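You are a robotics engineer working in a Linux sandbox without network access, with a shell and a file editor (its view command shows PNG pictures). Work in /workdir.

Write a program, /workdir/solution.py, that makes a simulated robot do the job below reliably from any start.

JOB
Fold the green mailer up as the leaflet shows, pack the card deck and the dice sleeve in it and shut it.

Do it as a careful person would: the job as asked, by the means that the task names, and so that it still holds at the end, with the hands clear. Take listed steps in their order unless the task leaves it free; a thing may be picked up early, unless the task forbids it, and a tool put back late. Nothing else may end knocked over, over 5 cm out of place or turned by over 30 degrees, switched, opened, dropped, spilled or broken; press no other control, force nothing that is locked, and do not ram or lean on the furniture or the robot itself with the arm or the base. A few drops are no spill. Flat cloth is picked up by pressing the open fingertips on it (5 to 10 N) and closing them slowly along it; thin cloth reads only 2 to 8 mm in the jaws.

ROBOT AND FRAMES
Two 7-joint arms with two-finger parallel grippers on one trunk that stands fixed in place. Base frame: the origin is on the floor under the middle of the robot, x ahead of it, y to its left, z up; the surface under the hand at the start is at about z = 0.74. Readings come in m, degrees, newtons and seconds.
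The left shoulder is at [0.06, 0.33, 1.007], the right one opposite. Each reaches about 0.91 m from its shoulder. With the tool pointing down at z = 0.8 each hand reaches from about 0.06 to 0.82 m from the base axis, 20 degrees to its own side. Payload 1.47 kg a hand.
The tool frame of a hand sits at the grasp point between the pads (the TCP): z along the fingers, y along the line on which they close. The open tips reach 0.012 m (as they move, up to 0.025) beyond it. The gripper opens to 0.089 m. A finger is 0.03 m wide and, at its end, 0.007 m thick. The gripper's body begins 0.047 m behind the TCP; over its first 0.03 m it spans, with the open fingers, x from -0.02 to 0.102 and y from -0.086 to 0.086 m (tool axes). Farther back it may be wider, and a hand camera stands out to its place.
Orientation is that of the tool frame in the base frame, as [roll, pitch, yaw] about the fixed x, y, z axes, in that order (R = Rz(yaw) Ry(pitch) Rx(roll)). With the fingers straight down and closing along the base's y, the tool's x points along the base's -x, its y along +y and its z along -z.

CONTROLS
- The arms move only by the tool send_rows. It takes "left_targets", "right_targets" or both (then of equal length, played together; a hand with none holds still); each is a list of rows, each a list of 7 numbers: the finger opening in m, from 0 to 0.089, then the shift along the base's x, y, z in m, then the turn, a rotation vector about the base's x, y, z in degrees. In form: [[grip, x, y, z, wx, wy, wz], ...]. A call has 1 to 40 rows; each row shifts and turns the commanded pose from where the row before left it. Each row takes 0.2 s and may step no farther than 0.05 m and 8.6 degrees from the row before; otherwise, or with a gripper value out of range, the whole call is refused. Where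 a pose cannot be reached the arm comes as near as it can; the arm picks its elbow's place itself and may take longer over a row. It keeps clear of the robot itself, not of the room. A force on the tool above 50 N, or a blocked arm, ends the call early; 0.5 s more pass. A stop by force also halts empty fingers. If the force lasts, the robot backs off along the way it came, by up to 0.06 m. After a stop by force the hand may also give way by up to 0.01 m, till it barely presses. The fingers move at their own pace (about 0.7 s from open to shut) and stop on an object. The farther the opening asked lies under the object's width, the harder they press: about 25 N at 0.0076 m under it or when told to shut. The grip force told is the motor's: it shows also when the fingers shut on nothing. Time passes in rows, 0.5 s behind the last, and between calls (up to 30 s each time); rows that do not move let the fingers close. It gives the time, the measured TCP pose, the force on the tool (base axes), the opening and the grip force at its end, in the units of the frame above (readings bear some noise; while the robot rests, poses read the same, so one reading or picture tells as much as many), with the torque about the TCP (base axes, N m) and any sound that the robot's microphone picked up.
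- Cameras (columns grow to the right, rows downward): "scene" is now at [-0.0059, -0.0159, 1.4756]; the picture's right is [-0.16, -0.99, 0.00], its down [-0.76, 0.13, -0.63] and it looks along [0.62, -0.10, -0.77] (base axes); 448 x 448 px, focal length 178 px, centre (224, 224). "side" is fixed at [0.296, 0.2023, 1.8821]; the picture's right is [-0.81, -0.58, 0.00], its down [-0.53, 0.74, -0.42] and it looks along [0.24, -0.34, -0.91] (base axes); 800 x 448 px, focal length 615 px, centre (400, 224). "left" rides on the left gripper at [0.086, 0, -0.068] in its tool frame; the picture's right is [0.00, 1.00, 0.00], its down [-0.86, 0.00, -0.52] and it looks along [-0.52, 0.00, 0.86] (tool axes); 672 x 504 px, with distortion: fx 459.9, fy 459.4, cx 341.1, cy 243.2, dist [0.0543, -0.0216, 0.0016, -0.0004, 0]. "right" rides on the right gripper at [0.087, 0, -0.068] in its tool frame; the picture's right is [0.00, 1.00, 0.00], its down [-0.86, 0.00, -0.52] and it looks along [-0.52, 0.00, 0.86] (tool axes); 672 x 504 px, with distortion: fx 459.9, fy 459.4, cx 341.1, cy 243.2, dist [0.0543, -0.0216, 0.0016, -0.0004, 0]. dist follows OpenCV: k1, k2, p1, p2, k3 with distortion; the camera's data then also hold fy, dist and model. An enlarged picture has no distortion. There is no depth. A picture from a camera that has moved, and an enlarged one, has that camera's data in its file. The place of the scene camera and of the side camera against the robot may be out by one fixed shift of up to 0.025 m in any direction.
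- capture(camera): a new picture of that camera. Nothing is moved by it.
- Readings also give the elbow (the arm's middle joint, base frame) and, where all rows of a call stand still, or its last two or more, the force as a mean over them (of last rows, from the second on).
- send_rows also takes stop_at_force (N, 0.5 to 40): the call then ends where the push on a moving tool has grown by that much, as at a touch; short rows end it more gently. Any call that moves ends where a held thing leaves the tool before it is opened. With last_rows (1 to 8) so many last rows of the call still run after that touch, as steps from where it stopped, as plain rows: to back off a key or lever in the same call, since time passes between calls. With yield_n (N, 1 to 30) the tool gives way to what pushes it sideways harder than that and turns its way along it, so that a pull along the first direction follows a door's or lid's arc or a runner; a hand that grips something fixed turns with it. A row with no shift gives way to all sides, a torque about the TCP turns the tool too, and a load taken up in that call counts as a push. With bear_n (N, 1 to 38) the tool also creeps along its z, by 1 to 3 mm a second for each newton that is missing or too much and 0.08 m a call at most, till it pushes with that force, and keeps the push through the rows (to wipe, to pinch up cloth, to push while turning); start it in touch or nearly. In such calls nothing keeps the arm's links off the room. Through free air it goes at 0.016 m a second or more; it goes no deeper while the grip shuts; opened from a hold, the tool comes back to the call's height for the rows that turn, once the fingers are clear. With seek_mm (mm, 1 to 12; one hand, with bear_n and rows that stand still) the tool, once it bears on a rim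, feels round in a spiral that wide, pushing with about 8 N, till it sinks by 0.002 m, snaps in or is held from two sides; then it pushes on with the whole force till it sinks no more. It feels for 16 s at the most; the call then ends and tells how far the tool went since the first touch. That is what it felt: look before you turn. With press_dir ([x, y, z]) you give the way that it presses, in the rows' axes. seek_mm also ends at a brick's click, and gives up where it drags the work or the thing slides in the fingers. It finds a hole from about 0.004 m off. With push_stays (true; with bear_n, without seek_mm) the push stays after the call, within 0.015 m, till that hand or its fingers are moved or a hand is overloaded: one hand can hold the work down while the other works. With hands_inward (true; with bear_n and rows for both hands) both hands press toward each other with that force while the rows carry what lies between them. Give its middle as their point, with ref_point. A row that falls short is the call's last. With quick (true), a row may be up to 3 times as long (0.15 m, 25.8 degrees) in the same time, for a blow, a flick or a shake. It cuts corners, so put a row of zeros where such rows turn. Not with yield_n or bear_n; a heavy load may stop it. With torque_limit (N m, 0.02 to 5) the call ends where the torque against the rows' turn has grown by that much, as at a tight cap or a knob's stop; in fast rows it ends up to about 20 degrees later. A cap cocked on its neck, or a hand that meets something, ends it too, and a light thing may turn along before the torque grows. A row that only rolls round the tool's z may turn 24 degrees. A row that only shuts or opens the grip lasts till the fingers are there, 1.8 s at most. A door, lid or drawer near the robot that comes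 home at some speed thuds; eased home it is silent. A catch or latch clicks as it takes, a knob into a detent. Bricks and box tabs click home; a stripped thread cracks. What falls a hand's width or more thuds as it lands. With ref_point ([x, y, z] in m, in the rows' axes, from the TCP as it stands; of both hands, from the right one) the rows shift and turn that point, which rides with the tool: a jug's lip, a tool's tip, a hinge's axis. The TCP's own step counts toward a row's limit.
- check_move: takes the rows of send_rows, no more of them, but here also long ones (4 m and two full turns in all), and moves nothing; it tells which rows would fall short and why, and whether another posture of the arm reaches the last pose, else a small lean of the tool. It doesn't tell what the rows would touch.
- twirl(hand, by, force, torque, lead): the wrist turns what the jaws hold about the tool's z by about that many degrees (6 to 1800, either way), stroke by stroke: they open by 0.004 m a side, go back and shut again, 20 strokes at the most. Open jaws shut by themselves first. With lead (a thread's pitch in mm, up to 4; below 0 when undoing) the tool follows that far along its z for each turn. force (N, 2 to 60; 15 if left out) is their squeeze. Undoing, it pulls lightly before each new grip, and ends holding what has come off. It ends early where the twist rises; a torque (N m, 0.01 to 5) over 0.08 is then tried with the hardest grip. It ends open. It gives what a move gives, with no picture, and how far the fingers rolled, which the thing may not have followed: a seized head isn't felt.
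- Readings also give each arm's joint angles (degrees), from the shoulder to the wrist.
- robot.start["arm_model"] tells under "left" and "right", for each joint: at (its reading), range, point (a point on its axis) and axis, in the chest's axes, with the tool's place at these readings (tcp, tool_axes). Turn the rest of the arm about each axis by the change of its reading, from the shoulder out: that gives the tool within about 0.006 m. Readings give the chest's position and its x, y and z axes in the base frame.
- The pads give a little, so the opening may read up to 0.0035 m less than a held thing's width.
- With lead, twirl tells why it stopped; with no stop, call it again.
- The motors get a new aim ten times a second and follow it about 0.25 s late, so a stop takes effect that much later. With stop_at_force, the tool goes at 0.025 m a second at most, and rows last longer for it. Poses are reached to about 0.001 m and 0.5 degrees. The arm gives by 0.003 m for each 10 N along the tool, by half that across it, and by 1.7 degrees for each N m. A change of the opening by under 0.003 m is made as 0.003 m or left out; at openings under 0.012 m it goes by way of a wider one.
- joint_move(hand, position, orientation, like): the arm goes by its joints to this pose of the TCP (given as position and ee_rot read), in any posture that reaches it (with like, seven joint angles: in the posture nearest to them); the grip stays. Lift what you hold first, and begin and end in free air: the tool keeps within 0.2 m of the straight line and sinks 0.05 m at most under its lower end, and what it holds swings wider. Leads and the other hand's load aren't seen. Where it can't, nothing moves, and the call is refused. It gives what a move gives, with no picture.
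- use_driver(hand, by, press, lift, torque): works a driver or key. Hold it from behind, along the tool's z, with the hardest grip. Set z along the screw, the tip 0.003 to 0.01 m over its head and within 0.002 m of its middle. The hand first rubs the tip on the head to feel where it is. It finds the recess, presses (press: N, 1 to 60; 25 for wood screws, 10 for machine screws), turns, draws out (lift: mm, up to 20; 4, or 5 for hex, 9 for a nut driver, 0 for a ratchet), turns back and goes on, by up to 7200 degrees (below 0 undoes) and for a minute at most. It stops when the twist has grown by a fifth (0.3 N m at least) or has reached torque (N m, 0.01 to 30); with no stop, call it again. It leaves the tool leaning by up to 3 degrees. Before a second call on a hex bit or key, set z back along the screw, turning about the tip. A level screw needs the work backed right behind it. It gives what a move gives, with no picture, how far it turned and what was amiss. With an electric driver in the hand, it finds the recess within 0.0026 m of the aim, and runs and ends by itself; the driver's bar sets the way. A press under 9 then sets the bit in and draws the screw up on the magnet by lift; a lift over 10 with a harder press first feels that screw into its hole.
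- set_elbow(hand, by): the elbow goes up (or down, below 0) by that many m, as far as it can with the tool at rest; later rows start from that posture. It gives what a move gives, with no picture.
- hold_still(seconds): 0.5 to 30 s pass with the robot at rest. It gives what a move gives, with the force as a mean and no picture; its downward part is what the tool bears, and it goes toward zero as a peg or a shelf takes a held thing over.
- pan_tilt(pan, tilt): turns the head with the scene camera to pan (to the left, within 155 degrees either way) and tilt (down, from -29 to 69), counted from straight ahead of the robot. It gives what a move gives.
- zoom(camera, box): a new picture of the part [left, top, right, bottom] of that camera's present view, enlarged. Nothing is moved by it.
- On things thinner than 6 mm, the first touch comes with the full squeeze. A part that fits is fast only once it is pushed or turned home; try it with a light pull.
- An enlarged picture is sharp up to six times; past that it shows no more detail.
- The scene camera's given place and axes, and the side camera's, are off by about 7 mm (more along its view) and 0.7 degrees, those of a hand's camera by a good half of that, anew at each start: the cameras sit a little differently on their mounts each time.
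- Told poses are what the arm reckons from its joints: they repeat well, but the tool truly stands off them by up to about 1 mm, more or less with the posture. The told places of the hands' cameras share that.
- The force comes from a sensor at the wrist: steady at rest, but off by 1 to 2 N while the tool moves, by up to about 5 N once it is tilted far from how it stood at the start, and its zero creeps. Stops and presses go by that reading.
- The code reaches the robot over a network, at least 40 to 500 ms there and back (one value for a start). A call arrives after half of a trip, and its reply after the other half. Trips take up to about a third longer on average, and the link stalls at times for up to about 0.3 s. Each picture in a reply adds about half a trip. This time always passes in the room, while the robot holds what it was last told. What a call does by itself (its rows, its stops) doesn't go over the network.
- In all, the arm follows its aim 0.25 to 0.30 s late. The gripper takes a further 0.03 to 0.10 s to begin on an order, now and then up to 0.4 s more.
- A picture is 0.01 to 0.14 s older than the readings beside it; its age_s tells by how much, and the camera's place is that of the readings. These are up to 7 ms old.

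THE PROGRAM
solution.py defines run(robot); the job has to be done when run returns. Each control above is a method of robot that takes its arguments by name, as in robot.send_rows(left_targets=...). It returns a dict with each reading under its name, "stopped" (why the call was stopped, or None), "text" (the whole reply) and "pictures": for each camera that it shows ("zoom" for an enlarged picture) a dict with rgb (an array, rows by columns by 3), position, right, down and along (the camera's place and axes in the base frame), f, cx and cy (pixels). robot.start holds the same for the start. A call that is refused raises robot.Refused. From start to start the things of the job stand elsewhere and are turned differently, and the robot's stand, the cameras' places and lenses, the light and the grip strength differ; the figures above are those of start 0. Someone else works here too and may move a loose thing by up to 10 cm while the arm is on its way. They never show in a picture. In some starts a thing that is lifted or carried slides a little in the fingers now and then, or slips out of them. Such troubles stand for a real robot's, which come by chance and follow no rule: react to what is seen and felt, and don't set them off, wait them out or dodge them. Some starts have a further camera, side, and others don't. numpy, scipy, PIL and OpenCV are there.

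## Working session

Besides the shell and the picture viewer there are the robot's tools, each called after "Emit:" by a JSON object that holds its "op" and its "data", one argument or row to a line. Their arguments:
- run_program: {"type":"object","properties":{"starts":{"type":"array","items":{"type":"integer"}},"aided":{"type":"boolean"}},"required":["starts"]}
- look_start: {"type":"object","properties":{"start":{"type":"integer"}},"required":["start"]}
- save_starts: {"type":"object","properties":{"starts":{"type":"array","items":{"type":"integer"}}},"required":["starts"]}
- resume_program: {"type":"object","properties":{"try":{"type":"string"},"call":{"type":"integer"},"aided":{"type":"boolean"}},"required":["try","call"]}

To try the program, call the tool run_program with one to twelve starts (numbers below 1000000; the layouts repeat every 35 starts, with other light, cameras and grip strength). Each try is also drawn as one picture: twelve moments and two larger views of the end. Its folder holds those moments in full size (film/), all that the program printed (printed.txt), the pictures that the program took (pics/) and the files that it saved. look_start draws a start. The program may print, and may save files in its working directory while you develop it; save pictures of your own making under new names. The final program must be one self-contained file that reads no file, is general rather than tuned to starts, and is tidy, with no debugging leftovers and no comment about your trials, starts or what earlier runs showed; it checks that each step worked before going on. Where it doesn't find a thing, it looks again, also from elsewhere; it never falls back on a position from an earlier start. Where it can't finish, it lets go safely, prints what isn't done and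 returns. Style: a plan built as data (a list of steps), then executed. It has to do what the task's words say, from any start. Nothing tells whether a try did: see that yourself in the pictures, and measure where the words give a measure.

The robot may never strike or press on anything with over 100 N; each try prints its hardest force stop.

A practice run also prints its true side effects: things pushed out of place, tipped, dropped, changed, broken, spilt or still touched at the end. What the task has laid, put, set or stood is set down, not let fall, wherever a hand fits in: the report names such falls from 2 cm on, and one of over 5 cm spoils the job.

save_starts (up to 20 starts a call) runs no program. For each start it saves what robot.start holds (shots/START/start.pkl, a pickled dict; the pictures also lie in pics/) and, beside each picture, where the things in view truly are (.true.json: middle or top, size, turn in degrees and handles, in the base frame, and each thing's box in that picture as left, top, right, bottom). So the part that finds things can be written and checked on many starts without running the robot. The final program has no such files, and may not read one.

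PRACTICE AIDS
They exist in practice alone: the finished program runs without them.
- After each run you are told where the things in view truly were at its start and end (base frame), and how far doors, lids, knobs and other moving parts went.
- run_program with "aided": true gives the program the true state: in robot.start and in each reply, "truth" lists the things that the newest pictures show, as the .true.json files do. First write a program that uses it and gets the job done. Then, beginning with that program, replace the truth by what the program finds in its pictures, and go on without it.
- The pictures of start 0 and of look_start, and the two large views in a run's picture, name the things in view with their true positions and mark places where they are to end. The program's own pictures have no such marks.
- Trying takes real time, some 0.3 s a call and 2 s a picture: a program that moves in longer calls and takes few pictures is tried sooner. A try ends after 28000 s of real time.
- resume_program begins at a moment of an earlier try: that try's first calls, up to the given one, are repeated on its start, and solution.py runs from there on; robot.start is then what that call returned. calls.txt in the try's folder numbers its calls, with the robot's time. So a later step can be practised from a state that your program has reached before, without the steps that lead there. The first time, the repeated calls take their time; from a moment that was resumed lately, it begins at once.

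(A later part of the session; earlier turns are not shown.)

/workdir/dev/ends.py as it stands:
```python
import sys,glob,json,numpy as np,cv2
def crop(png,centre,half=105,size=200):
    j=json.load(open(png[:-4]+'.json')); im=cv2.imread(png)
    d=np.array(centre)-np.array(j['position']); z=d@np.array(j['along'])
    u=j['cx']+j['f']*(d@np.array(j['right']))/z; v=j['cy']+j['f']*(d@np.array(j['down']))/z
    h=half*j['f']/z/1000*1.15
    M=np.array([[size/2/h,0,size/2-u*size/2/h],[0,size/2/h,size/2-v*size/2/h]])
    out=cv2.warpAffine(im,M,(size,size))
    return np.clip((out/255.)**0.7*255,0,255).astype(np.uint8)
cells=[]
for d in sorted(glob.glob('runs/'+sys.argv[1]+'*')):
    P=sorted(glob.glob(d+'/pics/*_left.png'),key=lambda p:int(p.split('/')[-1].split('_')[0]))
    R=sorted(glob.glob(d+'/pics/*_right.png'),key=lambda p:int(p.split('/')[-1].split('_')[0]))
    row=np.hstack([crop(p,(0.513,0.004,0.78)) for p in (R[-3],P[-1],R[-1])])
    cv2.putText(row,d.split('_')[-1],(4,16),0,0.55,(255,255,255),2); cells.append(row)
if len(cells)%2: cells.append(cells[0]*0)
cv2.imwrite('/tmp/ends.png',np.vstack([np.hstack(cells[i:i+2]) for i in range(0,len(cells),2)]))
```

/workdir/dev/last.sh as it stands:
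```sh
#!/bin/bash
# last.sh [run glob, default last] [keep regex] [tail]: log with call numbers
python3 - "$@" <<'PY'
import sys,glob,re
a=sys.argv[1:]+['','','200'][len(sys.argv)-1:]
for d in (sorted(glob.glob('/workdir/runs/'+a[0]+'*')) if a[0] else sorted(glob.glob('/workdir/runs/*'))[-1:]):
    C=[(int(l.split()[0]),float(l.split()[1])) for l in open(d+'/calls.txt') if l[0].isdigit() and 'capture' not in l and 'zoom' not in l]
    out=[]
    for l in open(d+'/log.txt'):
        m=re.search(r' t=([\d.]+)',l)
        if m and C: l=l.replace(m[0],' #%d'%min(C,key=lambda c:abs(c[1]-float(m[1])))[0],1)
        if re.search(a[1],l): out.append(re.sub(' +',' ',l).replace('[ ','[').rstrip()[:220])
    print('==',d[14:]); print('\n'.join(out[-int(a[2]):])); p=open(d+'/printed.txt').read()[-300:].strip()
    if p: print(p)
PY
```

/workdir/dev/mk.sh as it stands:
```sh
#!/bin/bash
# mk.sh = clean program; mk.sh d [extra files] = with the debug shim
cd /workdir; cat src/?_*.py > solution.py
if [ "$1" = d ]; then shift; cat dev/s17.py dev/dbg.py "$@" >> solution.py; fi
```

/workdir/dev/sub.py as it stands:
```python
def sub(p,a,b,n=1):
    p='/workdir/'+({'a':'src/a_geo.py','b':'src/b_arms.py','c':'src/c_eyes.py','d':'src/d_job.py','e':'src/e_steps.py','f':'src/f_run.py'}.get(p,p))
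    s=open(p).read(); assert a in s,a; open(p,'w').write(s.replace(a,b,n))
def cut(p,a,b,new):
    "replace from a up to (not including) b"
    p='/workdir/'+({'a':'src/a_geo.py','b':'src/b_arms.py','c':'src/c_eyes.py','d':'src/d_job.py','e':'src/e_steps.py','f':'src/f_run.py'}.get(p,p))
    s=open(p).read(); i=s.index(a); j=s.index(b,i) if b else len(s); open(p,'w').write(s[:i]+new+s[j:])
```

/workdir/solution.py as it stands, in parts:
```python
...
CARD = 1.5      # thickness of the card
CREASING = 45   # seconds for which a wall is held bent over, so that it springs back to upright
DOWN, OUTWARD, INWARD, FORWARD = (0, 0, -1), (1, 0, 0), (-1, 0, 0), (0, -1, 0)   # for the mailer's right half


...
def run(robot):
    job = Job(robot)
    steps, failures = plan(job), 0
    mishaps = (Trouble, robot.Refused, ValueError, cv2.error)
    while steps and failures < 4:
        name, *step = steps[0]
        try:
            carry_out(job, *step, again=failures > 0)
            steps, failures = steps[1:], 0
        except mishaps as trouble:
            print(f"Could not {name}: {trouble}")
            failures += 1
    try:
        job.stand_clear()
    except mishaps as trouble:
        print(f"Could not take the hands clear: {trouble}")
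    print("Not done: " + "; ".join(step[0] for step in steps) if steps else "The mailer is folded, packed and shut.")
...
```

```bash
cd /workdir; dev/last.sh 067 'Could not|Not done|MOVED|margin|look (drag|clear|survey)|agree' 40 | cut -c1-170
```

```text
== 067_start30
 look survey:795 v3 q=0.75 err=-0.6,-0.8,-0.3 edge=245.0
 look drag_to_edge:926 v11 q=0.74 err=-0.7,-1.0,-0.4 edge=273.0
 look drag_to_edge:926 v13 q=0.77 err=-0.6,-0.7,-0.0 edge=274.0
 look drag_to_edge:926 v15 q=0.76 err=0.2,-1.0,-0.5 edge=272.0
 agree confirm:764<hold_side<roll_side:1103 v40 0.78
 agree confirm:764<hold_front<put_at<roll_side:1102 v44 0.78
== 067_start32
 look survey:795 v3 q=0.58 err=3.3,2.5,-0.1 edge=310.0
 look drag_to_edge:926 v11 q=0.57 err=3.4,2.7,-0.0 edge=329.0
 look drag_to_edge:926 v13 q=0.52 err=3.1,2.3,0.1 edge=333.0
 look drag_to_edge:926 v15 q=0.68 err=2.8,2.0,0.5 edge=329.0
 look drag_to_edge:926 v17 q=0.75 err=3.3,2.4,0.1 edge=329.0
 look drag_to_edge:926 v19 q=0.76 err=2.5,1.9,-0.4 edge=329.0
 agree confirm:764<hold_side<roll_side:1103 v44 0.82
 agree confirm:764<hold_front<put_at<roll_side:1102 v48 0.82
== 067_start34
 look survey:795 v3 q=0.73 err=0.2,0.9,-0.3 edge=304.0
 look drag_to_edge:926 v12 q=0.73 err=0.2,0.9,-0.2 edge=328.0
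 look drag_to_edge:926 v14 q=0.77 err=1.1,0.4,-0.2 edge=328.0
 look drag_to_edge:926 v16 q=0.75 err=1.1,1.2,-0.4 edge=328.0
 agree confirm:764<hold_side<roll_side:1103 v41 0.78
 agree confirm:764<hold_front<put_at<roll_side:1102 v45 0.78
 agree confirm:764<hold_side<roll_side:1103 v48 0.79
== 067_start4
 look survey:795 v3 q=0.61 err=0.2,-0.1,0.0 edge=353.0
 look drag_to_edge:926 v11 q=0.63 err=0.0,-0.0,0.0 edge=379.0
 look drag_to_edge:926 v13 q=0.77 err=1.0,-1.2,0.3 edge=379.0
 look drag_to_edge:926 v15 q=0.76 err=0.9,-1.6,-0.5 edge=378.0
 agree confirm:764<hold_side<roll_side:1103 v40 0.79
 agree confirm:764<hold_front<put_at<roll_side:1102 v44 0.78
== 067_start67
 look survey:795 v3 q=0.59 err=-0.2,-0.4,0.1 edge=285.0
 look drag_to_edge:926 v11 q=0.57 err=-0.1,-0.7,0.1 edge=325.0
 look drag_to_edge:926 v13 q=0.53 err=-0.9,-1.0,0.0 edge=325.0
 look drag_to_edge:926 v15 q=0.68 err=-0.7,-1.2,-0.4 edge=323.0
 look drag_to_edge:926 v17 q=0.78 err=-0.5,-1.7,-0.0 edge=323.0
 look drag_to_edge:926 v19 q=0.77 err=0.6,-1.1,0.3 edge=323.0
 agree confirm:764<hold_side<roll_side:1103 v44 0.84
 agree confirm:764<hold_front<put_at<roll_side:1102 v48 0.78
== 067_start9
 look survey:795 v3 q=0.54 err=0.5,3.8,0.6 edge=319.0
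 look drag_to_edge:926 v11 q=0.53 err=0.4,3.7,0.6 edge=325.0
 look drag_to_edge:926 v13 q=0.74 err=0.7,3.8,0.1 edge=325.0
 look drag_to_edge:926 v15 q=0.75 err=1.5,3.3,-0.1 edge=325.0
 look drag_to_edge:926 v17 q=0.77 err=0.9,2.9,0.2 edge=323.0
 agree confirm:764<hold_side<roll_side:1103 v42 0.80
 agree confirm:764<hold_front<put_at<roll_side:1102 v46 0.79
Could not pack the card deck: the card deck slipped out
Could not pack the dice sleeve: the dice sleeve slipped out
 MOVED card deck [0.508, -0.001, 0.755] [0.51, 0.145, 0.752] 90.0 1
Could not pack the dice sleeve: the dice sleeve slipped out
```

```bash
cd /workdir; python3 dev/ends.py 067; dev/last.sh 067_start9 'STEP 1[1-3]|Could not|MOVED|held=|item ' 70 | cut -c1-190
```

```text
== 067_start9
 item card find v4 True s=2.76 q=0.00 err=6.0,19.0,1.0
 item card hover:1143 v5 True s=3.07 q=1.00 err=0.4,-2.8,0.6
 item card hover:1143 v6 True s=3.15 q=1.00 err=-1.2,-3.8,0.7
take<clear_away:1223 #27 |l e=0,0,0 F=0,0,-1 g=58.9 dbox=-0,-4,0,-1 held=-9,0,17 tilt=0
bring<clear_away:1227 #28 |l e=0,0,0 F=0,0,-1 g=58.9 dbox=-0,-4,0,-1 held=-9,0,18 tilt=0
set_down<clear_away:1228 #29 |l e=0,0,2 F=1,0,0 g=58.9 dbox=-0,-4,0,-1 held=-9,0,17 tilt=0 !! stopped in row 10 (left hand): the force on the tool changed by as much as was asked; the comman
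set_down<clear_away:1228 #30 |l e=0,0,0 F=0,0,0 g=67.2 dbox=-0,-4,0,-1 held=-9,0,18 tilt=0
 item dice find v7 True s=2.92 q=0.00 err=5.0,21.0,1.0
 item dice hover:1143 v8 True s=2.82 q=0.92 err=-2.4,-0.6,0.6
 item dice hover:1143 v9 True s=2.96 q=0.98 err=1.9,-3.1,0.7
take<clear_away:1223 #49 |r e=0,0,0 F=0,0,-1 g=25.7 dbox=-0,-4,0,-1 held=-2,0,19 tilt=0
bring<clear_away:1227 #50 |r e=0,0,0 F=0,0,-1 g=25.7 dbox=-0,-4,0,-1 held=-3,-0,20 tilt=0
set_down<clear_away:1228 #51 |r e=0,0,2 F=0,0,0 g=25.7 dbox=-0,-4,0,-1 held=-3,-1,20 tilt=0 !! stopped in row 10 (right hand): the force on the tool changed by as much as was asked; the comm
set_down<clear_away:1228 #52 |r e=0,0,0 F=0,0,0 g=34.3 dbox=-0,-4,0,-1 held=-3,-1,20 tilt=0
STEP 11 pack call=406
 item card in_tray v52 False s=0.65 q=0.00
 item card hover:1143 v56 True s=3.19 q=0.82 err=-1.0,-1.2,0.7
take:1171<fetch<pack:1325 #439 |l e=0,0,0 F=0,0,-1 g=59.1 dbox=-1,1,0,0 held=-12,-0,17 tilt=0
bring:1203<fetch<pack:1325 #440 |l e=0,0,1 F=0,1,0 g=59.1 dbox=-1,1,0,0 held=-10,-0,17 tilt=0
bring:1203<fetch<pack:1325 #443 |l e=0,0,0 F=0,0,0 g=48.3 dbox=-1,1,0,0 held=10,139,94 tilt=0
Could not pack the card deck: the card deck slipped out
STEP 11 pack call=455
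 item card in_tray v59 False s=0.86 q=0.09
 item card find:1153 v63 True s=2.78 q=0.00 err=9.0,17.0,3.0
 item card hover:1143 v64 True s=3.08 q=1.00 err=-1.1,-0.0,1.0
 item card hover:1143 v65 True s=3.07 q=0.69 err=-1.3,0.2,0.7
take:1171<clear_away<retrieve<pack:1322 #493 |l e=0,0,1 F=0,0,-1 g=58.9 dbox=-1,1,0,-0 held=-11,0,18 tilt=0
bring:1203<clear_away<retrieve<pack:1322 #494 |l e=0,0,0 F=0,0,-1 g=58.9 dbox=-1,1,0,-0 held=-11,1,17 tilt=0
set_down:1210<clear_away<retrieve<pack:1322 #495 |l e=0,0,3 F=0,0,0 g=58.9 dbox=-1,1,0,-0 held=-11,0,17 tilt=0 !! stopped in row 10 (left hand): the force on the tool changed by as much as w
set_down:1212<clear_away<retrieve<pack:1322 #496 |l e=0,0,0 F=0,0,0 g=67.2 dbox=-1,1,0,-0 held=-11,1,18 tilt=0
 item card hover:1143 v71 True s=2.96 q=0.93 err=-1.5,-0.1,0.8
take:1171<fetch<pack:1325 #536 |l e=0,0,0 F=0,0,-1 g=59.1 dbox=-1,1,0,-0 held=-11,0,18 tilt=0
bring:1203<fetch<pack:1325 #537 |l e=0,0,1 F=0,0,0 g=59.1 dbox=-1,1,0,-0 held=-10,-0,17 tilt=0
bring:1203<fetch<pack:1325 #539 |l e=0,0,1 F=0,0,-1 g=59.1 dbox=-1,1,0,-0 held=-10,-1,17 tilt=0
set_down:1210<fetch<pack:1325 #540 |l e=0,0,2 F=0,0,2 g=59.1 dbox=-1,1,0,-0 held=-9,-0,17 tilt=0
set_down:1212<fetch<pack:1325 #541 |l e=0,0,1 F=0,0,0 g=67.2 dbox=-1,1,0,-0 held=-9,-0,16 tilt=0
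 item card in_tray:1236 v74 True s=3.14 q=0.96 err=0.3,-1.8,0.1
STEP 12 pack call=549
 item dice in_tray v74 False s=0.68 q=0.10
 item dice hover:1143 v75 True s=2.79 q=1.00 err=0.5,-0.6,-0.1
take:1171<fetch<pack:1325 #561 |r e=-1,0,0 F=1,1,0 g=25.7 dbox=-0,1,0,-0 held=-0,-1,19 tilt=0
bring:1203<fetch<pack:1325 #563 |r e=0,0,0 F=0,1,0 g=15.7 dbox=-0,1,0,-0 held=-113,49,101 tilt=0
Could not pack the dice sleeve: the dice sleeve slipped out
STEP 12 pack call=575
 item dice in_tray v77 False s=0.67 q=0.10
 MOVED card deck [0.508, -0.001, 0.755] [0.51, 0.145, 0.752] 90.0 1
 item dice find:1153 v81 True s=2.84 q=0.00 err=7.0,22.0,-1.0
 item dice hover:1143 v82 True s=2.99 q=0.78 err=1.2,-0.8,0.3
 item dice hover:1143 v83 True s=2.74 q=0.97 err=0.4,0.1,0.3
 item dice hover:1143 v89 True s=2.75 q=1.00 err=0.5,-0.1,0.4
take:1171<fetch<pack:1325 #646 |r e=0,0,0 F=1,1,0 g=15.9 dbox=-0,2,0,0 held=-1,1,59 tilt=0
Could not pack the dice sleeve: the dice sleeve slipped out
STEP 12 pack call=658
 item dice in_tray v91 False s=0.68 q=0.17
 item dice hover:1143 v92 True s=2.74 q=0.97 err=0.7,0.0,0.3
take:1171<fetch<pack:1325 #670 |r e=0,0,0 F=1,0,0 g=25.7 dbox=-0,2,0,0 held=-1,-0,20 tilt=0
bring:1203<fetch<pack:1325 #671 |r e=0,0,0 F=0,1,0 g=25.7 dbox=-0,2,0,0 held=-0,-0,19 tilt=6
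bring:1203<fetch<pack:1325 #673 |r e=0,0,0 F=0,1,-1 g=25.7 dbox=-0,2,0,0 held=0,-0,20 tilt=6
set_down:1210<fetch<pack:1325 #674 |r e=0,0,4 F=0,1,0 g=25.7 dbox=-0,2,0,0 held=0,-1,20 tilt=6 !! stopped in row 13 (right hand): the force on the tool changed by as much as was asked; the c
set_down:1212<fetch<pack:1325 #675 |r e=0,0,0 F=0,1,0 g=34.3 dbox=-0,2,0,0 held=0,-0,21 tilt=0
 item dice in_tray:1236 v95 True s=2.75 q=1.00 err=0.6,-3.0,0.1
STEP 13 fold_flaps call=683
 item dice in_tray v100 True s=2.86 q=1.00 err=1.0,-2.0,0.6
```

View /tmp/ends.png

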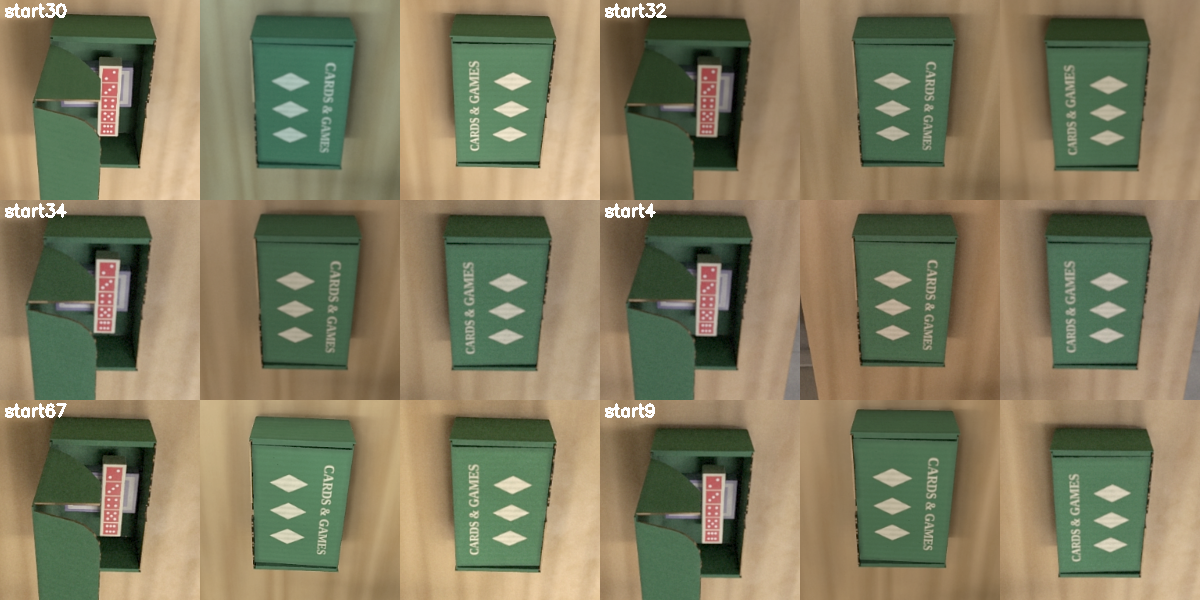

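```bash
cd /workdir; dev/py - <<'E'
from sub import *
sub('f','while steps and failures < 4:','while steps and failures < TRIES:')
sub('a','''CREASING = 45   # seconds for which a wall is held bent over, so that it springs back to upright
''','''CREASING = 45   # seconds for which a wall is held bent over, so that it springs back to upright
TRIES = 6       # how often a step is tried before the job is given up
''')
E
dev/mk.sh d; python3 /tmp/dryv.py 330 566,-63,123 520,300,20 520,-300,20 | tail -1; dev/mk.sh; awk 'length>120' solution.py; python3 -m pyflakes solution.py 2>&1 | head; grep -n -i -E "start [0-9]|run [0-9]|trial|debug|open\(|pickle|truth" solution.py; cp solution.py dev/final_v2.py; wc solution.py
```

```text
The mailer is folded, packed and shut.
python3.13: No module named pyflakes
 1543  9051 70863 solution.py
```

Emit:
{"op": "run_program", "data": {
  "starts": [176,179,184,186,187,191,197,201,203,205,207,209]
}}

```text
start 176: the program ran to its end; ended at 1205 s after 568 calls; force stops 0; side effects: none; picture: runs/068_start176/film.png
truly, at the start (base frame, m): green mailer middle [0.491, -0.029, 0.741], turned -106.0 degrees; card deck middle [0.426, 0.34, 0.749], turned -95.0 degrees; green mailer inside top [0.495, -0.03, 0.742], turned -106.0 degrees; dice sleeve middle [0.444, -0.426, 0.751], turned 46.0 degrees; green mailer right inner wall middle [0.44, -0.21, 0.741], turned to 0.0 degrees (shut 90.0, open 0.0); green mailer left front ear middle [0.442, 0.101, 0.741], turned to -0.0 degrees (shut 90.0, open 0.0); green mailer right wall top middle [0.449, -0.178, 0.741], turned to 0.0 degrees (shut 90.0, open 0.0); green mailer right outer wall middle [0.458, -0.146, 0.741], turned to -0.0 degrees (shut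 90.0, open 0.0); green mailer left wall top middle [0.534, 0.12, 0.741], turned to 0.0 degrees (shut 90.0, open 0.0); green mailer left inner wall middle [0.543, 0.152, 0.741], turned to 0.0 degrees (shut 90.0, open 0.0); green mailer left outer wall middle [0.525, 0.088, 0.741], turned to -0.0 degrees (shut 90.0, open 0.0); green mailer right back ear middle [0.54, -0.159, 0.741], turned to 0.0 degrees (shut 90.0, open 0.0); green mailer right front ear middle [0.381, -0.114, 0.741], turned to -0.0 degrees (shut 90.0, open 0.0); green mailer front wall middle [0.41, -0.006, 0.741], turned to 0.0 degrees (shut 90.0, open 0.0); green mailer right lid wing middle [0.625, -0.177, 0.741], turned to 0.0 degrees (shut 90.0, open 0.0); green mailer left back ear middle [0.601, 0.056, 0.741], turned to 0.0 degrees (shut 90.0, open 0.0)
truly, at the end (base frame, m): green mailer middle [0.513, 0.003, 0.741], turned -93.0 degrees; card deck middle [0.511, 0.003, 0.751], turned 87.0 degrees; green mailer inside top [0.517, 0.003, 0.742], turned -93.0 degrees; dice sleeve middle [0.498, 0.005, 0.772], turned 87.0 degrees; green mailer left wall top middle [0.518, 0.091, 0.803], turned to 89.0 degrees (shut 90.0, open 0.0); green mailer right wall top middle [0.508, -0.086, 0.803], turned to 87.8 degrees (shut 90.0, open 0.0); green mailer left outer wall middle [0.518, 0.094, 0.772], turned to 89.6 degrees (shut 90.0, open 0.0); green mailer right outer wall middle [0.508, -0.088, 0.772], turned to 89.6 degrees (shut 90.0, open 0.0); green mailer left front ear middle [0.487, 0.093, 0.771], turned to 89.5 degrees (shut 90.0, open 0.0); green mailer left inner wall middle [0.518, 0.089, 0.773], turned to 90.9 degrees (shut 90.0, open 0.0); green mailer right inner wall middle [0.509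, -0.083, 0.773], turned to 92.2 degrees (shut 90.0, open 0.0); green mailer right back ear middle [0.538, -0.087, 0.77], turned to 89.7 degrees (shut 90.0, open 0.0); green mailer left lid wing middle [0.517, 0.082, 0.778], turned to 99.1 degrees (shut 90.0, open 0.0); green mailer right lid wing middle [0.509, -0.074, 0.778], turned to 103.2 degrees (shut 90.0, open 0.0); green mailer right front ear middle [0.478, -0.084, 0.771], turned to 89.7 degrees (shut 90.0, open 0.0); green mailer left back ear middle [0.547, 0.09, 0.77], turned to 89.5 degrees (shut 90.0, open 0.0)
truly, parts that move: green mailer right inner wall turns from 90 (shut) to 0 (open) degrees: 0 at the start, 0 to 105.8 on the way, 92.2 at the end; green mailer left front ear turns from 90 (shut) to 0 (open) degrees: -0 at the start, -10.1 to 167.7 on the way, 89.5 at the end; green mailer right wall top turns from 90 (shut) to 0 (open) degrees: 0 at the start, 0 to 103 on the way, 87.8 at the end; green mailer right outer wall turns from 90 (shut) to 0 (open) degrees: -0 at the start, -0 to 90.5 on the way, 89.6 at the end; green mailer left wall top turns from 90 (shut) to 0 (open) degrees: 0 at the start, 0 to 103.5 on the way, 89 at the end; green mailer left inner wall turns from 90 (shut) to 0 (open) degrees: 0 at the start, 0 to 93.9 on the way, 90.9 at the end; green mailer left outer wall turns from 90 (shut) to 0 (open) degrees: -0 at the start, -0 to 90.4 on the way, 89.6 at the end; green mailer right back ear turns from 90 (shut) to 0 (open) degrees: 0 at the start, -35.1 to 155.5 on the way, 89.7 at the end
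Could not pack the dice sleeve: the right hand shut to 15.5 mm and missed its hold
The mailer is folded, packed and shut.

start 179: the program ran to its end; ended at 1073 s after 556 calls; force stops 0; side effects: none; picture: runs/068_start179/film.png
truly, at the start (base frame, m): green mailer middle [0.574, 0.037, 0.741], turned -148.0 degrees; card deck middle [0.614, 0.297, 0.749], turned 94.0 degrees; green mailer inside top [0.576, 0.034, 0.742], turned -148.0 degrees; dice sleeve middle [0.623, -0.313, 0.751], turned 34.0 degrees; green mailer right lid wing middle [0.574, -0.162, 0.741], turned to 0.0 degrees (shut 90.0, open 0.0); green mailer right back ear middle [0.523, -0.093, 0.741], turned to 0.0 degrees (shut 90.0, open 0.0); green mailer tuck flap middle [0.706, -0.173, 0.741], turned to -0.0 degrees (shut 90.0, open 0.0); green mailer lid middle [0.663, -0.105, 0.741], turned to -0.0 degrees (shut 90.0, open 0.0); green mailer front wall middle [0.529, 0.108, 0.741], turned to 0.0 degrees (shut 90.0, open 0.0); green mailer back wall middle [0.619, -0.035, 0.741], turned to -0.0 degrees (shut 90.0, open 0.0); green mailer right front ear middle [0.435, 0.048, 0.741], turned to -0.0 degrees (shut 90.0, open 0.0); green mailer right inner wall middle [0.415, -0.063, 0.741], turned to 0.0 degrees (shut 90.0, open 0.0); green mailer right wall top middle [0.443, -0.045, 0.741], turned to 0.0 degrees (shut 90.0, open 0.0); green mailer right outer wall middle [0.471, -0.028, 0.741], turned to -0.0 degrees (shut 90.0, open 0.0); green mailer left front ear middle [0.625, 0.167, 0.741], turned to -0.0 degrees (shut 90.0, open 0.0); green mailer left lid wing middle [0.753, -0.05, 0.741], turned to 0.0 degrees (shut 90.0, open 0.0)
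truly, at the end (base frame, m): green mailer middle [0.512, 0.004, 0.741], turned -91.0 degrees; card deck middle [0.512, 0.002, 0.751], turned -91.0 degrees; green mailer inside top [0.516, 0.004, 0.742], turned -91.0 degrees; dice sleeve middle [0.498, 0.005, 0.772], turned 89.0 degrees; green mailer right wall top middle [0.511, -0.085, 0.803], turned to 88.8 degrees (shut 90.0, open 0.0); green mailer left wall top middle [0.514, 0.092, 0.803], turned to 89.3 degrees (shut 90.0, open 0.0); green mailer right outer wall middle [0.511, -0.087, 0.772], turned to 89.6 degrees (shut 90.0, open 0.0); green mailer left outer wall middle [0.514, 0.095, 0.772], turned to 89.6 degrees (shut 90.0, open 0.0); green mailer right inner wall middle [0.511, -0.083, 0.773], turned to 91.2 degrees (shut 90.0, open 0.0); green mailer left inner wall middle [0.514, 0.09, 0.773], turned to 90.7 degrees (shut 90.0, open 0.0); green mailer right back ear middle [0.54, -0.085, 0.77], turned to 89.7 degrees (shut 90.0, open 0.0); green mailer right lid wing middle [0.511, -0.074, 0.778], turned to 103.2 degrees (shut 90.0, open 0.0); green mailer right front ear middle [0.481, -0.084, 0.771], turned to 89.7 degrees (shut 90.0, open 0.0); green mailer left lid wing middle [0.514, 0.083, 0.778], turned to 98.3 degrees (shut 90.0, open 0.0); green mailer left front ear middle [0.483, 0.093, 0.771], turned to 89.5 degrees (shut 90.0, open 0.0); green mailer left back ear middle [0.543, 0.092, 0.77], turned to 89.5 degrees (shut 90.0, open 0.0)
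truly, parts that move: green mailer right lid wing turns from 90 (shut) to 0 (open) degrees: 0 at the start, 0 to 172 on the way, 103.2 at the end; green mailer right back ear turns from 90 (shut) to 0 (open) degrees: 0 at the start, -34.7 to 156.2 on the way, 89.7 at the end; green mailer tuck flap turns from 90 (shut) to 0 (open) degrees: -0 at the start, -0 to 133.6 on the way, 88.2 at the end; green mailer lid turns from 90 (shut) to 0 (open) degrees: -0 at the start, -0.9 to 91.4 on the way, 91.4 at the end; green mailer front wall turns from 90 (shut) to 0 (open) degrees: 0 at the start, 0 to 145.6 on the way, 89.4 at the end; green mailer back wall turns from 90 (shut) to 0 (open) degrees: -0 at the start, -0.7 to 145.5 on the way, 90.9 at the end; green mailer right front ear turns from 90 (shut) to 0 (open) degrees: -0 at the start, -9.5 to 167.1 on the way, 89.7 at the end; green mailer right inner wall turns from 90 (shut) to 0 (open) degrees: 0 at the start, 0 to 106.1 on the way, 91.2 at the end
The mailer is folded, packed and shut.

start 184: the program ran to its end; ended at 1116 s after 568 calls; force stops 0; side effects: none; picture: runs/068_start184/film.png
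truly, at the start (base frame, m): green mailer middle [0.491, -0.104, 0.741], turned -6.0 degrees; card deck middle [0.463, 0.361, 0.749], turned 125.0 degrees; green mailer inside top [0.492, -0.1, 0.742], turned -6.0 degrees; dice sleeve middle [0.448, -0.285, 0.751], turned -37.0 degrees; green mailer tuck flap middle [0.516, 0.142, 0.741], turned to -0.0 degrees (shut 90.0, open 0.0); green mailer left front ear middle [0.372, -0.176, 0.741], turned to -0.0 degrees (shut 90.0, open 0.0); green mailer left lid wing middle [0.403, 0.074, 0.741], turned to 0.0 degrees (shut 90.0, open 0.0); green mailer front wall middle [0.483, -0.188, 0.741], turned to 0.0 degrees (shut 90.0, open 0.0); green mailer lid middle [0.508, 0.063, 0.741], turned to -0.0 degrees (shut 90.0, open 0.0); green mailer left outer wall middle [0.37, -0.092, 0.741], turned to -0.0 degrees (shut 90.0, open 0.0); green mailer left wall top middle [0.337, -0.089, 0.741], turned to -0.0 degrees (shut 90.0, open 0.0); green mailer left back ear middle [0.388, -0.011, 0.741], turned to 0.0 degrees (shut 90.0, open 0.0); green mailer left inner wall middle [0.304, -0.086, 0.741], turned to -0.0 degrees (shut 90.0, open 0.0); green mailer back wall middle [0.5, -0.02, 0.741], turned to -0.0 degrees (shut 90.0, open 0.0); green mailer right front ear middle [0.594, -0.198, 0.741], turned to -0.0 degrees (shut 90.0, open 0.0); green mailer right lid wing middle [0.613, 0.053, 0.741], turned to 0.0 degrees (shut 90.0, open 0.0)
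truly, at the end (base frame, m): green mailer middle [0.514, 0.003, 0.741], turned -92.0 degrees; card deck middle [0.517, 0.004, 0.751], turned -92.0 degrees; green mailer inside top [0.518, 0.003, 0.742], turned -92.0 degrees; dice sleeve middle [0.499, 0.008, 0.772], turned 88.0 degrees; green mailer left wall top middle [0.517, 0.092, 0.803], turned to 88.1 degrees (shut 90.0, open 0.0); green mailer right wall top middle [0.511, -0.085, 0.803], turned to 90.0 degrees (shut 90.0, open 0.0); green mailer left outer wall middle [0.518, 0.094, 0.772], turned to 89.6 degrees (shut 90.0, open 0.0); green mailer right outer wall middle [0.511, -0.087, 0.772], turned to 89.6 degrees (shut 90.0, open 0.0); green mailer left inner wall middle [0.517, 0.09, 0.773], turned to 91.9 degrees (shut 90.0, open 0.0); green mailer left front ear middle [0.487, 0.093, 0.771], turned to 89.5 degrees (shut 90.0, open 0.0); green mailer right inner wall middle [0.511, -0.083, 0.773], turned to 90.0 degrees (shut 90.0, open 0.0); green mailer left lid wing middle [0.517, 0.082, 0.778], turned to 98.5 degrees (shut 90.0, open 0.0); green mailer right back ear middle [0.54, -0.086, 0.77], turned to 90.0 degrees (shut 90.0, open 0.0); green mailer right lid wing middle [0.511, -0.074, 0.778], turned to 103.2 degrees (shut 90.0, open 0.0); green mailer right front ear middle [0.481, -0.084, 0.771], turned to 89.8 degrees (shut 90.0, open 0.0); green mailer left back ear middle [0.547, 0.091, 0.77], turned to 89.5 degrees (shut 90.0, open 0.0)
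truly, parts that move: green mailer tuck flap turns from 90 (shut) to 0 (open) degrees: -0 at the start, -0 to 134.7 on the way, 88.6 at the end; green mailer left front ear turns from 90 (shut) to 0 (open) degrees: -0 at the start, -9.8 to 166.3 on the way, 89.5 at the end; green mailer left lid wing turns from 90 (shut) to 0 (open) degrees: 0 at the start, 0 to 172 on the way, 98.5 at the end; green mailer front wall turns from 90 (shut) to 0 (open) degrees: 0 at the start, 0 to 145.8 on the way, 89.2 at the end; green mailer lid turns from 90 (shut) to 0 (open) degrees: -0 at the start, -0.7 to 91 on the way, 91 at the end; green mailer left outer wall turns from 90 (shut) to 0 (open) degrees: -0 at the start, -0 to 90.4 on the way, 89.6 at the end; green mailer left wall top turns from 90 (shut) to 0 (open) degrees: -0 at the start, -0 to 103.2 on the way, 88.1 at the end; green mailer left back ear turns from 90 (shut) to 0 (open) degrees: 0 at the start, -1.2 to 155 on the way, 89.5 at the end
The mailer is folded, packed and shut.

start 186: the program ran to its end; ended at 1085 s after 563 calls; force stops 0; side effects: none; picture: runs/068_start186/film.png
truly, at the start (base frame, m): green mailer middle [0.416, -0.086, 0.741], turned -73.0 degrees; card deck middle [0.527, 0.232, 0.749], turned -32.0 degrees; green mailer inside top [0.42, -0.085, 0.742], turned -73.0 degrees; dice sleeve middle [0.403, -0.35, 0.751], turned 155.0 degrees; green mailer right wall top middle [0.462, -0.234, 0.741], turned to 0.0 degrees (shut 90.0, open 0.0); green mailer right inner wall middle [0.472, -0.266, 0.741], turned to 0.0 degrees (shut 90.0, open 0.0); green mailer right outer wall middle [0.452, -0.202, 0.741], turned to -0.0 degrees (shut 90.0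, open 0.0); green mailer right front ear middle [0.37, -0.217, 0.741], turned to -0.0 degrees (shut 90.0, open 0.0); green mailer right back ear middle [0.528, -0.168, 0.741], turned to 0.0 degrees (shut 90.0, open 0.0); green mailer front wall middle [0.336, -0.111, 0.741], turned to 0.0 degrees (shut 90.0, open 0.0); green mailer left inner wall middle [0.361, 0.094, 0.741], turned to 0.0 degrees (shut 90.0, open 0.0); green mailer left back ear middle [0.462, 0.046, 0.741], turned to 0.0 degrees (shut 90.0, open 0.0); green mailer left wall top middle [0.37, 0.063, 0.741], turned to 0.0 degrees (shut 90.0, open 0.0); green mailer back wall middle [0.497, -0.061, 0.741], turned to -0.0 degrees (shut 90.0, open 0.0); green mailer left outer wall middle [0.38, 0.031, 0.741], turned to -0.0 degrees (shut 90.0, open 0.0); green mailer left lid wing middle [0.546, 0.065, 0.741], turned to 0.0 degrees (shut 90.0, open 0.0)
truly, at the end (base frame, m): green mailer middle [0.512, 0.005, 0.741], turned -91.0 degrees; card deck middle [0.515, 0.004, 0.751], turned -91.0 degrees; green mailer inside top [0.516, 0.005, 0.742], turned -91.0 degrees; dice sleeve middle [0.497, 0.006, 0.772], turned -91.0 degrees; green mailer right wall top middle [0.51, -0.084, 0.803], turned to 88.1 degrees (shut 90.0, open 0.0); green mailer left wall top middle [0.514, 0.093, 0.803], turned to 89.2 degrees (shut 90.0, open 0.0); green mailer right outer wall middle [0.51, -0.086, 0.772], turned to 89.6 degrees (shut 90.0, open 0.0); green mailer left outer wall middle [0.514, 0.096, 0.772], turned to 89.6 degrees (shut 90.0, open 0.0); green mailer right inner wall middle [0.51, -0.082, 0.773], turned to 91.9 degrees (shut 90.0, open 0.0); green mailer left inner wall middle [0.514, 0.091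, 0.773], turned to 90.8 degrees (shut 90.0, open 0.0); green mailer right back ear middle [0.54, -0.084, 0.77], turned to 89.6 degrees (shut 90.0, open 0.0); green mailer left lid wing middle [0.513, 0.084, 0.778], turned to 98.5 degrees (shut 90.0, open 0.0); green mailer right lid wing middle [0.51, -0.073, 0.778], turned to 103.2 degrees (shut 90.0, open 0.0); green mailer left front ear middle [0.483, 0.094, 0.771], turned to 89.5 degrees (shut 90.0, open 0.0); green mailer right front ear middle [0.48, -0.083, 0.771], turned to 89.7 degrees (shut 90.0, open 0.0); green mailer left back ear middle [0.543, 0.093, 0.77], turned to 89.5 degrees (shut 90.0, open 0.0)
truly, parts that move: green mailer right wall top turns from 90 (shut) to 0 (open) degrees: 0 at the start, 0 to 103.6 on the way, 88.1 at the end; green mailer right inner wall turns from 90 (shut) to 0 (open) degrees: 0 at the start, 0 to 106.5 on the way, 91.9 at the end; green mailer right outer wall turns from 90 (shut) to 0 (open) degrees: -0 at the start, -0 to 90.5 on the way, 89.6 at the end; green mailer right front ear turns from 90 (shut) to 0 (open) degrees: -0 at the start, -9.4 to 168.8 on the way, 89.7 at the end; green mailer right back ear turns from 90 (shut) to 0 (open) degrees: 0 at the start, -34.7 to 155.1 on the way, 89.6 at the end; green mailer front wall turns from 90 (shut) to 0 (open) degrees: 0 at the start, 0 to 145.6 on the way, 89.4 at the end; green mailer left inner wall turns from 90 (shut) to 0 (open) degrees: 0 at the start, 0 to 106.8 on the way, 90.8 at the end; green mailer left back ear turns from 90 (shut) to 0 (open) degrees: 0 at the start, -1.2 to 156 on the way, 89.5 at the end
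Could not pack the dice sleeve: the right hand shut to 15.9 mm and missed its hold
The mailer is folded, packed and shut.

start 187: the program ran to its end; ended at 1055 s after 543 calls; force stops 0; side effects: none; picture: runs/068_start187/film.png
truly, at the start (base frame, m): green mailer middle [0.583, -0.095, 0.741], turned -51.0 degrees; card deck middle [0.514, 0.188, 0.749], turned -112.0 degrees; green mailer inside top [0.586, -0.093, 0.742], turned -51.0 degrees; dice sleeve middle [0.513, -0.497, 0.751], turned 154.0 degrees; green mailer right front ear middle [0.588, -0.234, 0.741], turned to -0.0 degrees (shut 90.0, open 0.0); green mailer left inner wall middle [0.466, 0.052, 0.741], turned to 0.0 degrees (shut 90.0, open 0.0); green mailer left wall top middle [0.486, 0.026, 0.741], turned to 0.0 degrees (shut 90.0, open 0.0); green mailer left outer wall middle [0.507, 0.0, 0.741], turned to -0.0 degrees (shut 90.0, open 0.0); green mailer right inner wall middle [0.701, -0.242, 0.741], turned to 0.0 degrees (shut 90.0, open 0.0); green mailer right wall top middle [0.68, -0.217, 0.741], turned to 0.0 degrees (shut 90.0, open 0.0); green mailer right outer wall middle [0.659, -0.19, 0.741], turned to -0.0 degrees (shut 90.0, open 0.0); green mailer left back ear middle [0.578, 0.044, 0.741], turned to 0.0 degrees (shut 90.0, open 0.0); green mailer left front ear middle [0.449, -0.059, 0.741], turned to -0.0 degrees (shut 90.0, open 0.0); green mailer front wall middle [0.518, -0.148, 0.741], turned to 0.0 degrees (shut 90.0, open 0.0); green mailer left lid wing middle [0.649, 0.093, 0.741], turned to 0.0 degrees (shut 90.0, open 0.0); green mailer back wall middle [0.649, -0.042, 0.741], turned to -0.0 degrees (shut 90.0, open 0.0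)
truly, at the end (base frame, m): green mailer middle [0.512, 0.004, 0.741], turned -90.0 degrees; card deck middle [0.513, 0.004, 0.751], turned 90.0 degrees; green mailer inside top [0.516, 0.004, 0.742], turned -90.0 degrees; dice sleeve middle [0.498, 0.006, 0.772], turned -90.0 degrees; green mailer right wall top middle [0.512, -0.084, 0.803], turned to 88.1 degrees (shut 90.0, open 0.0); green mailer left wall top middle [0.512, 0.093, 0.803], turned to 88.6 degrees (shut 90.0, open 0.0); green mailer right outer wall middle [0.512, -0.087, 0.772], turned to 89.6 degrees (shut 90.0, open 0.0); green mailer left outer wall middle [0.512, 0.095, 0.772], turned to 89.6 degrees (shut 90.0, open 0.0); green mailer right inner wall middle [0.512, -0.082, 0.773], turned to 91.9 degrees (shut 90.0, open 0.0); green mailer left inner wall middle [0.512, 0.091, 0.773], turned to 91.4 degrees (shut 90.0, open 0.0); green mailer left lid wing middle [0.512, 0.083, 0.778], turned to 99.0 degrees (shut 90.0, open 0.0); green mailer right front ear middle [0.482, -0.084, 0.771], turned to 89.5 degrees (shut 90.0, open 0.0); green mailer left front ear middle [0.482, 0.093, 0.771], turned to 89.5 degrees (shut 90.0, open 0.0); green mailer right lid wing middle [0.512, -0.073, 0.778], turned to 103.2 degrees (shut 90.0, open 0.0); green mailer right back ear middle [0.541, -0.084, 0.77], turned to 89.5 degrees (shut 90.0, open 0.0); green mailer left back ear middle [0.541, 0.093, 0.77], turned to 89.5 degrees (shut 90.0, open 0.0)
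truly, parts that move: green mailer right front ear turns from 90 (shut) to 0 (open) degrees: -0 at the start, -9.7 to 165.4 on the way, 89.5 at the end; green mailer left inner wall turns from 90 (shut) to 0 (open) degrees: 0 at the start, 0 to 106.6 on the way, 91.4 at the end; green mailer left wall top turns from 90 (shut) to 0 (open) degrees: 0 at the start, 0 to 103.4 on the way, 88.6 at the end; green mailer left outer wall turns from 90 (shut) to 0 (open) degrees: -0 at the start, -0 to 90.4 on the way, 89.6 at the end; green mailer right inner wall turns from 90 (shut) to 0 (open) degrees: 0 at the start, 0 to 107.2 on the way, 91.9 at the end; green mailer right wall top turns from 90 (shut) to 0 (open) degrees: 0 at the start, 0 to 103.3 on the way, 88.1 at the end; green mailer right outer wall turns from 90 (shut) to 0 (open) degrees: -0 at the start, -0 to 90.4 on the way, 89.6 at the end; green mailer left back ear turns from 90 (shut) to 0 (open) degrees: 0 at the start, -1.2 to 154.9 on the way, 89.5 at the end
The mailer is folded, packed and shut.

start 191: the program ran to its end; ended at 1024 s after 541 calls; force stops 0; side effects: none; picture: runs/068_start191/film.png
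truly, at the start (base frame, m): green mailer middle [0.539, -0.043, 0.741], turned -111.0 degrees; card deck middle [0.637, 0.353, 0.749], turned 168.0 degrees; green mailer inside top [0.543, -0.045, 0.742], turned -111.0 degrees; dice sleeve middle [0.576, -0.44, 0.751], turned 151.0 degrees; green mailer right inner wall middle [0.47, -0.219, 0.741], turned to 0.0 degrees (shut 90.0, open 0.0); green mailer right wall top middle [0.482, -0.188, 0.741], turned to 0.0 degrees (shut 90.0, open 0.0); green mailer right outer wall middle [0.494, -0.157, 0.741], turned to -0.0 degrees (shut 90.0, open 0.0); green mailer right back ear middle [0.575, -0.178, 0.741], turned to 0.0 degrees (shut 90.0, open 0.0); green mailer right front ear middle [0.421, -0.117, 0.741], turned to -0.0 degrees (shut 90.0, open 0.0); green mailer left front ear middle [0.503, 0.091, 0.741], turned to -0.0 degrees (shut 90.0, open 0.0); green mailer right lid wing middle [0.657, -0.204, 0.741], turned to 0.0 degrees (shut 90.0, open 0.0); green mailer front wall middle [0.461, -0.013, 0.741], turned to 0.0 degrees (shut 90.0, open 0.0); green mailer left outer wall middle [0.584, 0.07, 0.741], turned to -0.0 degrees (shut 90.0, open 0.0); green mailer left wall top middle [0.596, 0.101, 0.741], turned to 0.0 degrees (shut 90.0, open 0.0); green mailer left inner wall middle [0.608, 0.132, 0.741], turned to 0.0 degrees (shut 90.0, open 0.0); green mailer back wall middle [0.618, -0.074, 0.741], turned to -0.0 degrees (shut 90.0, open 0.0)
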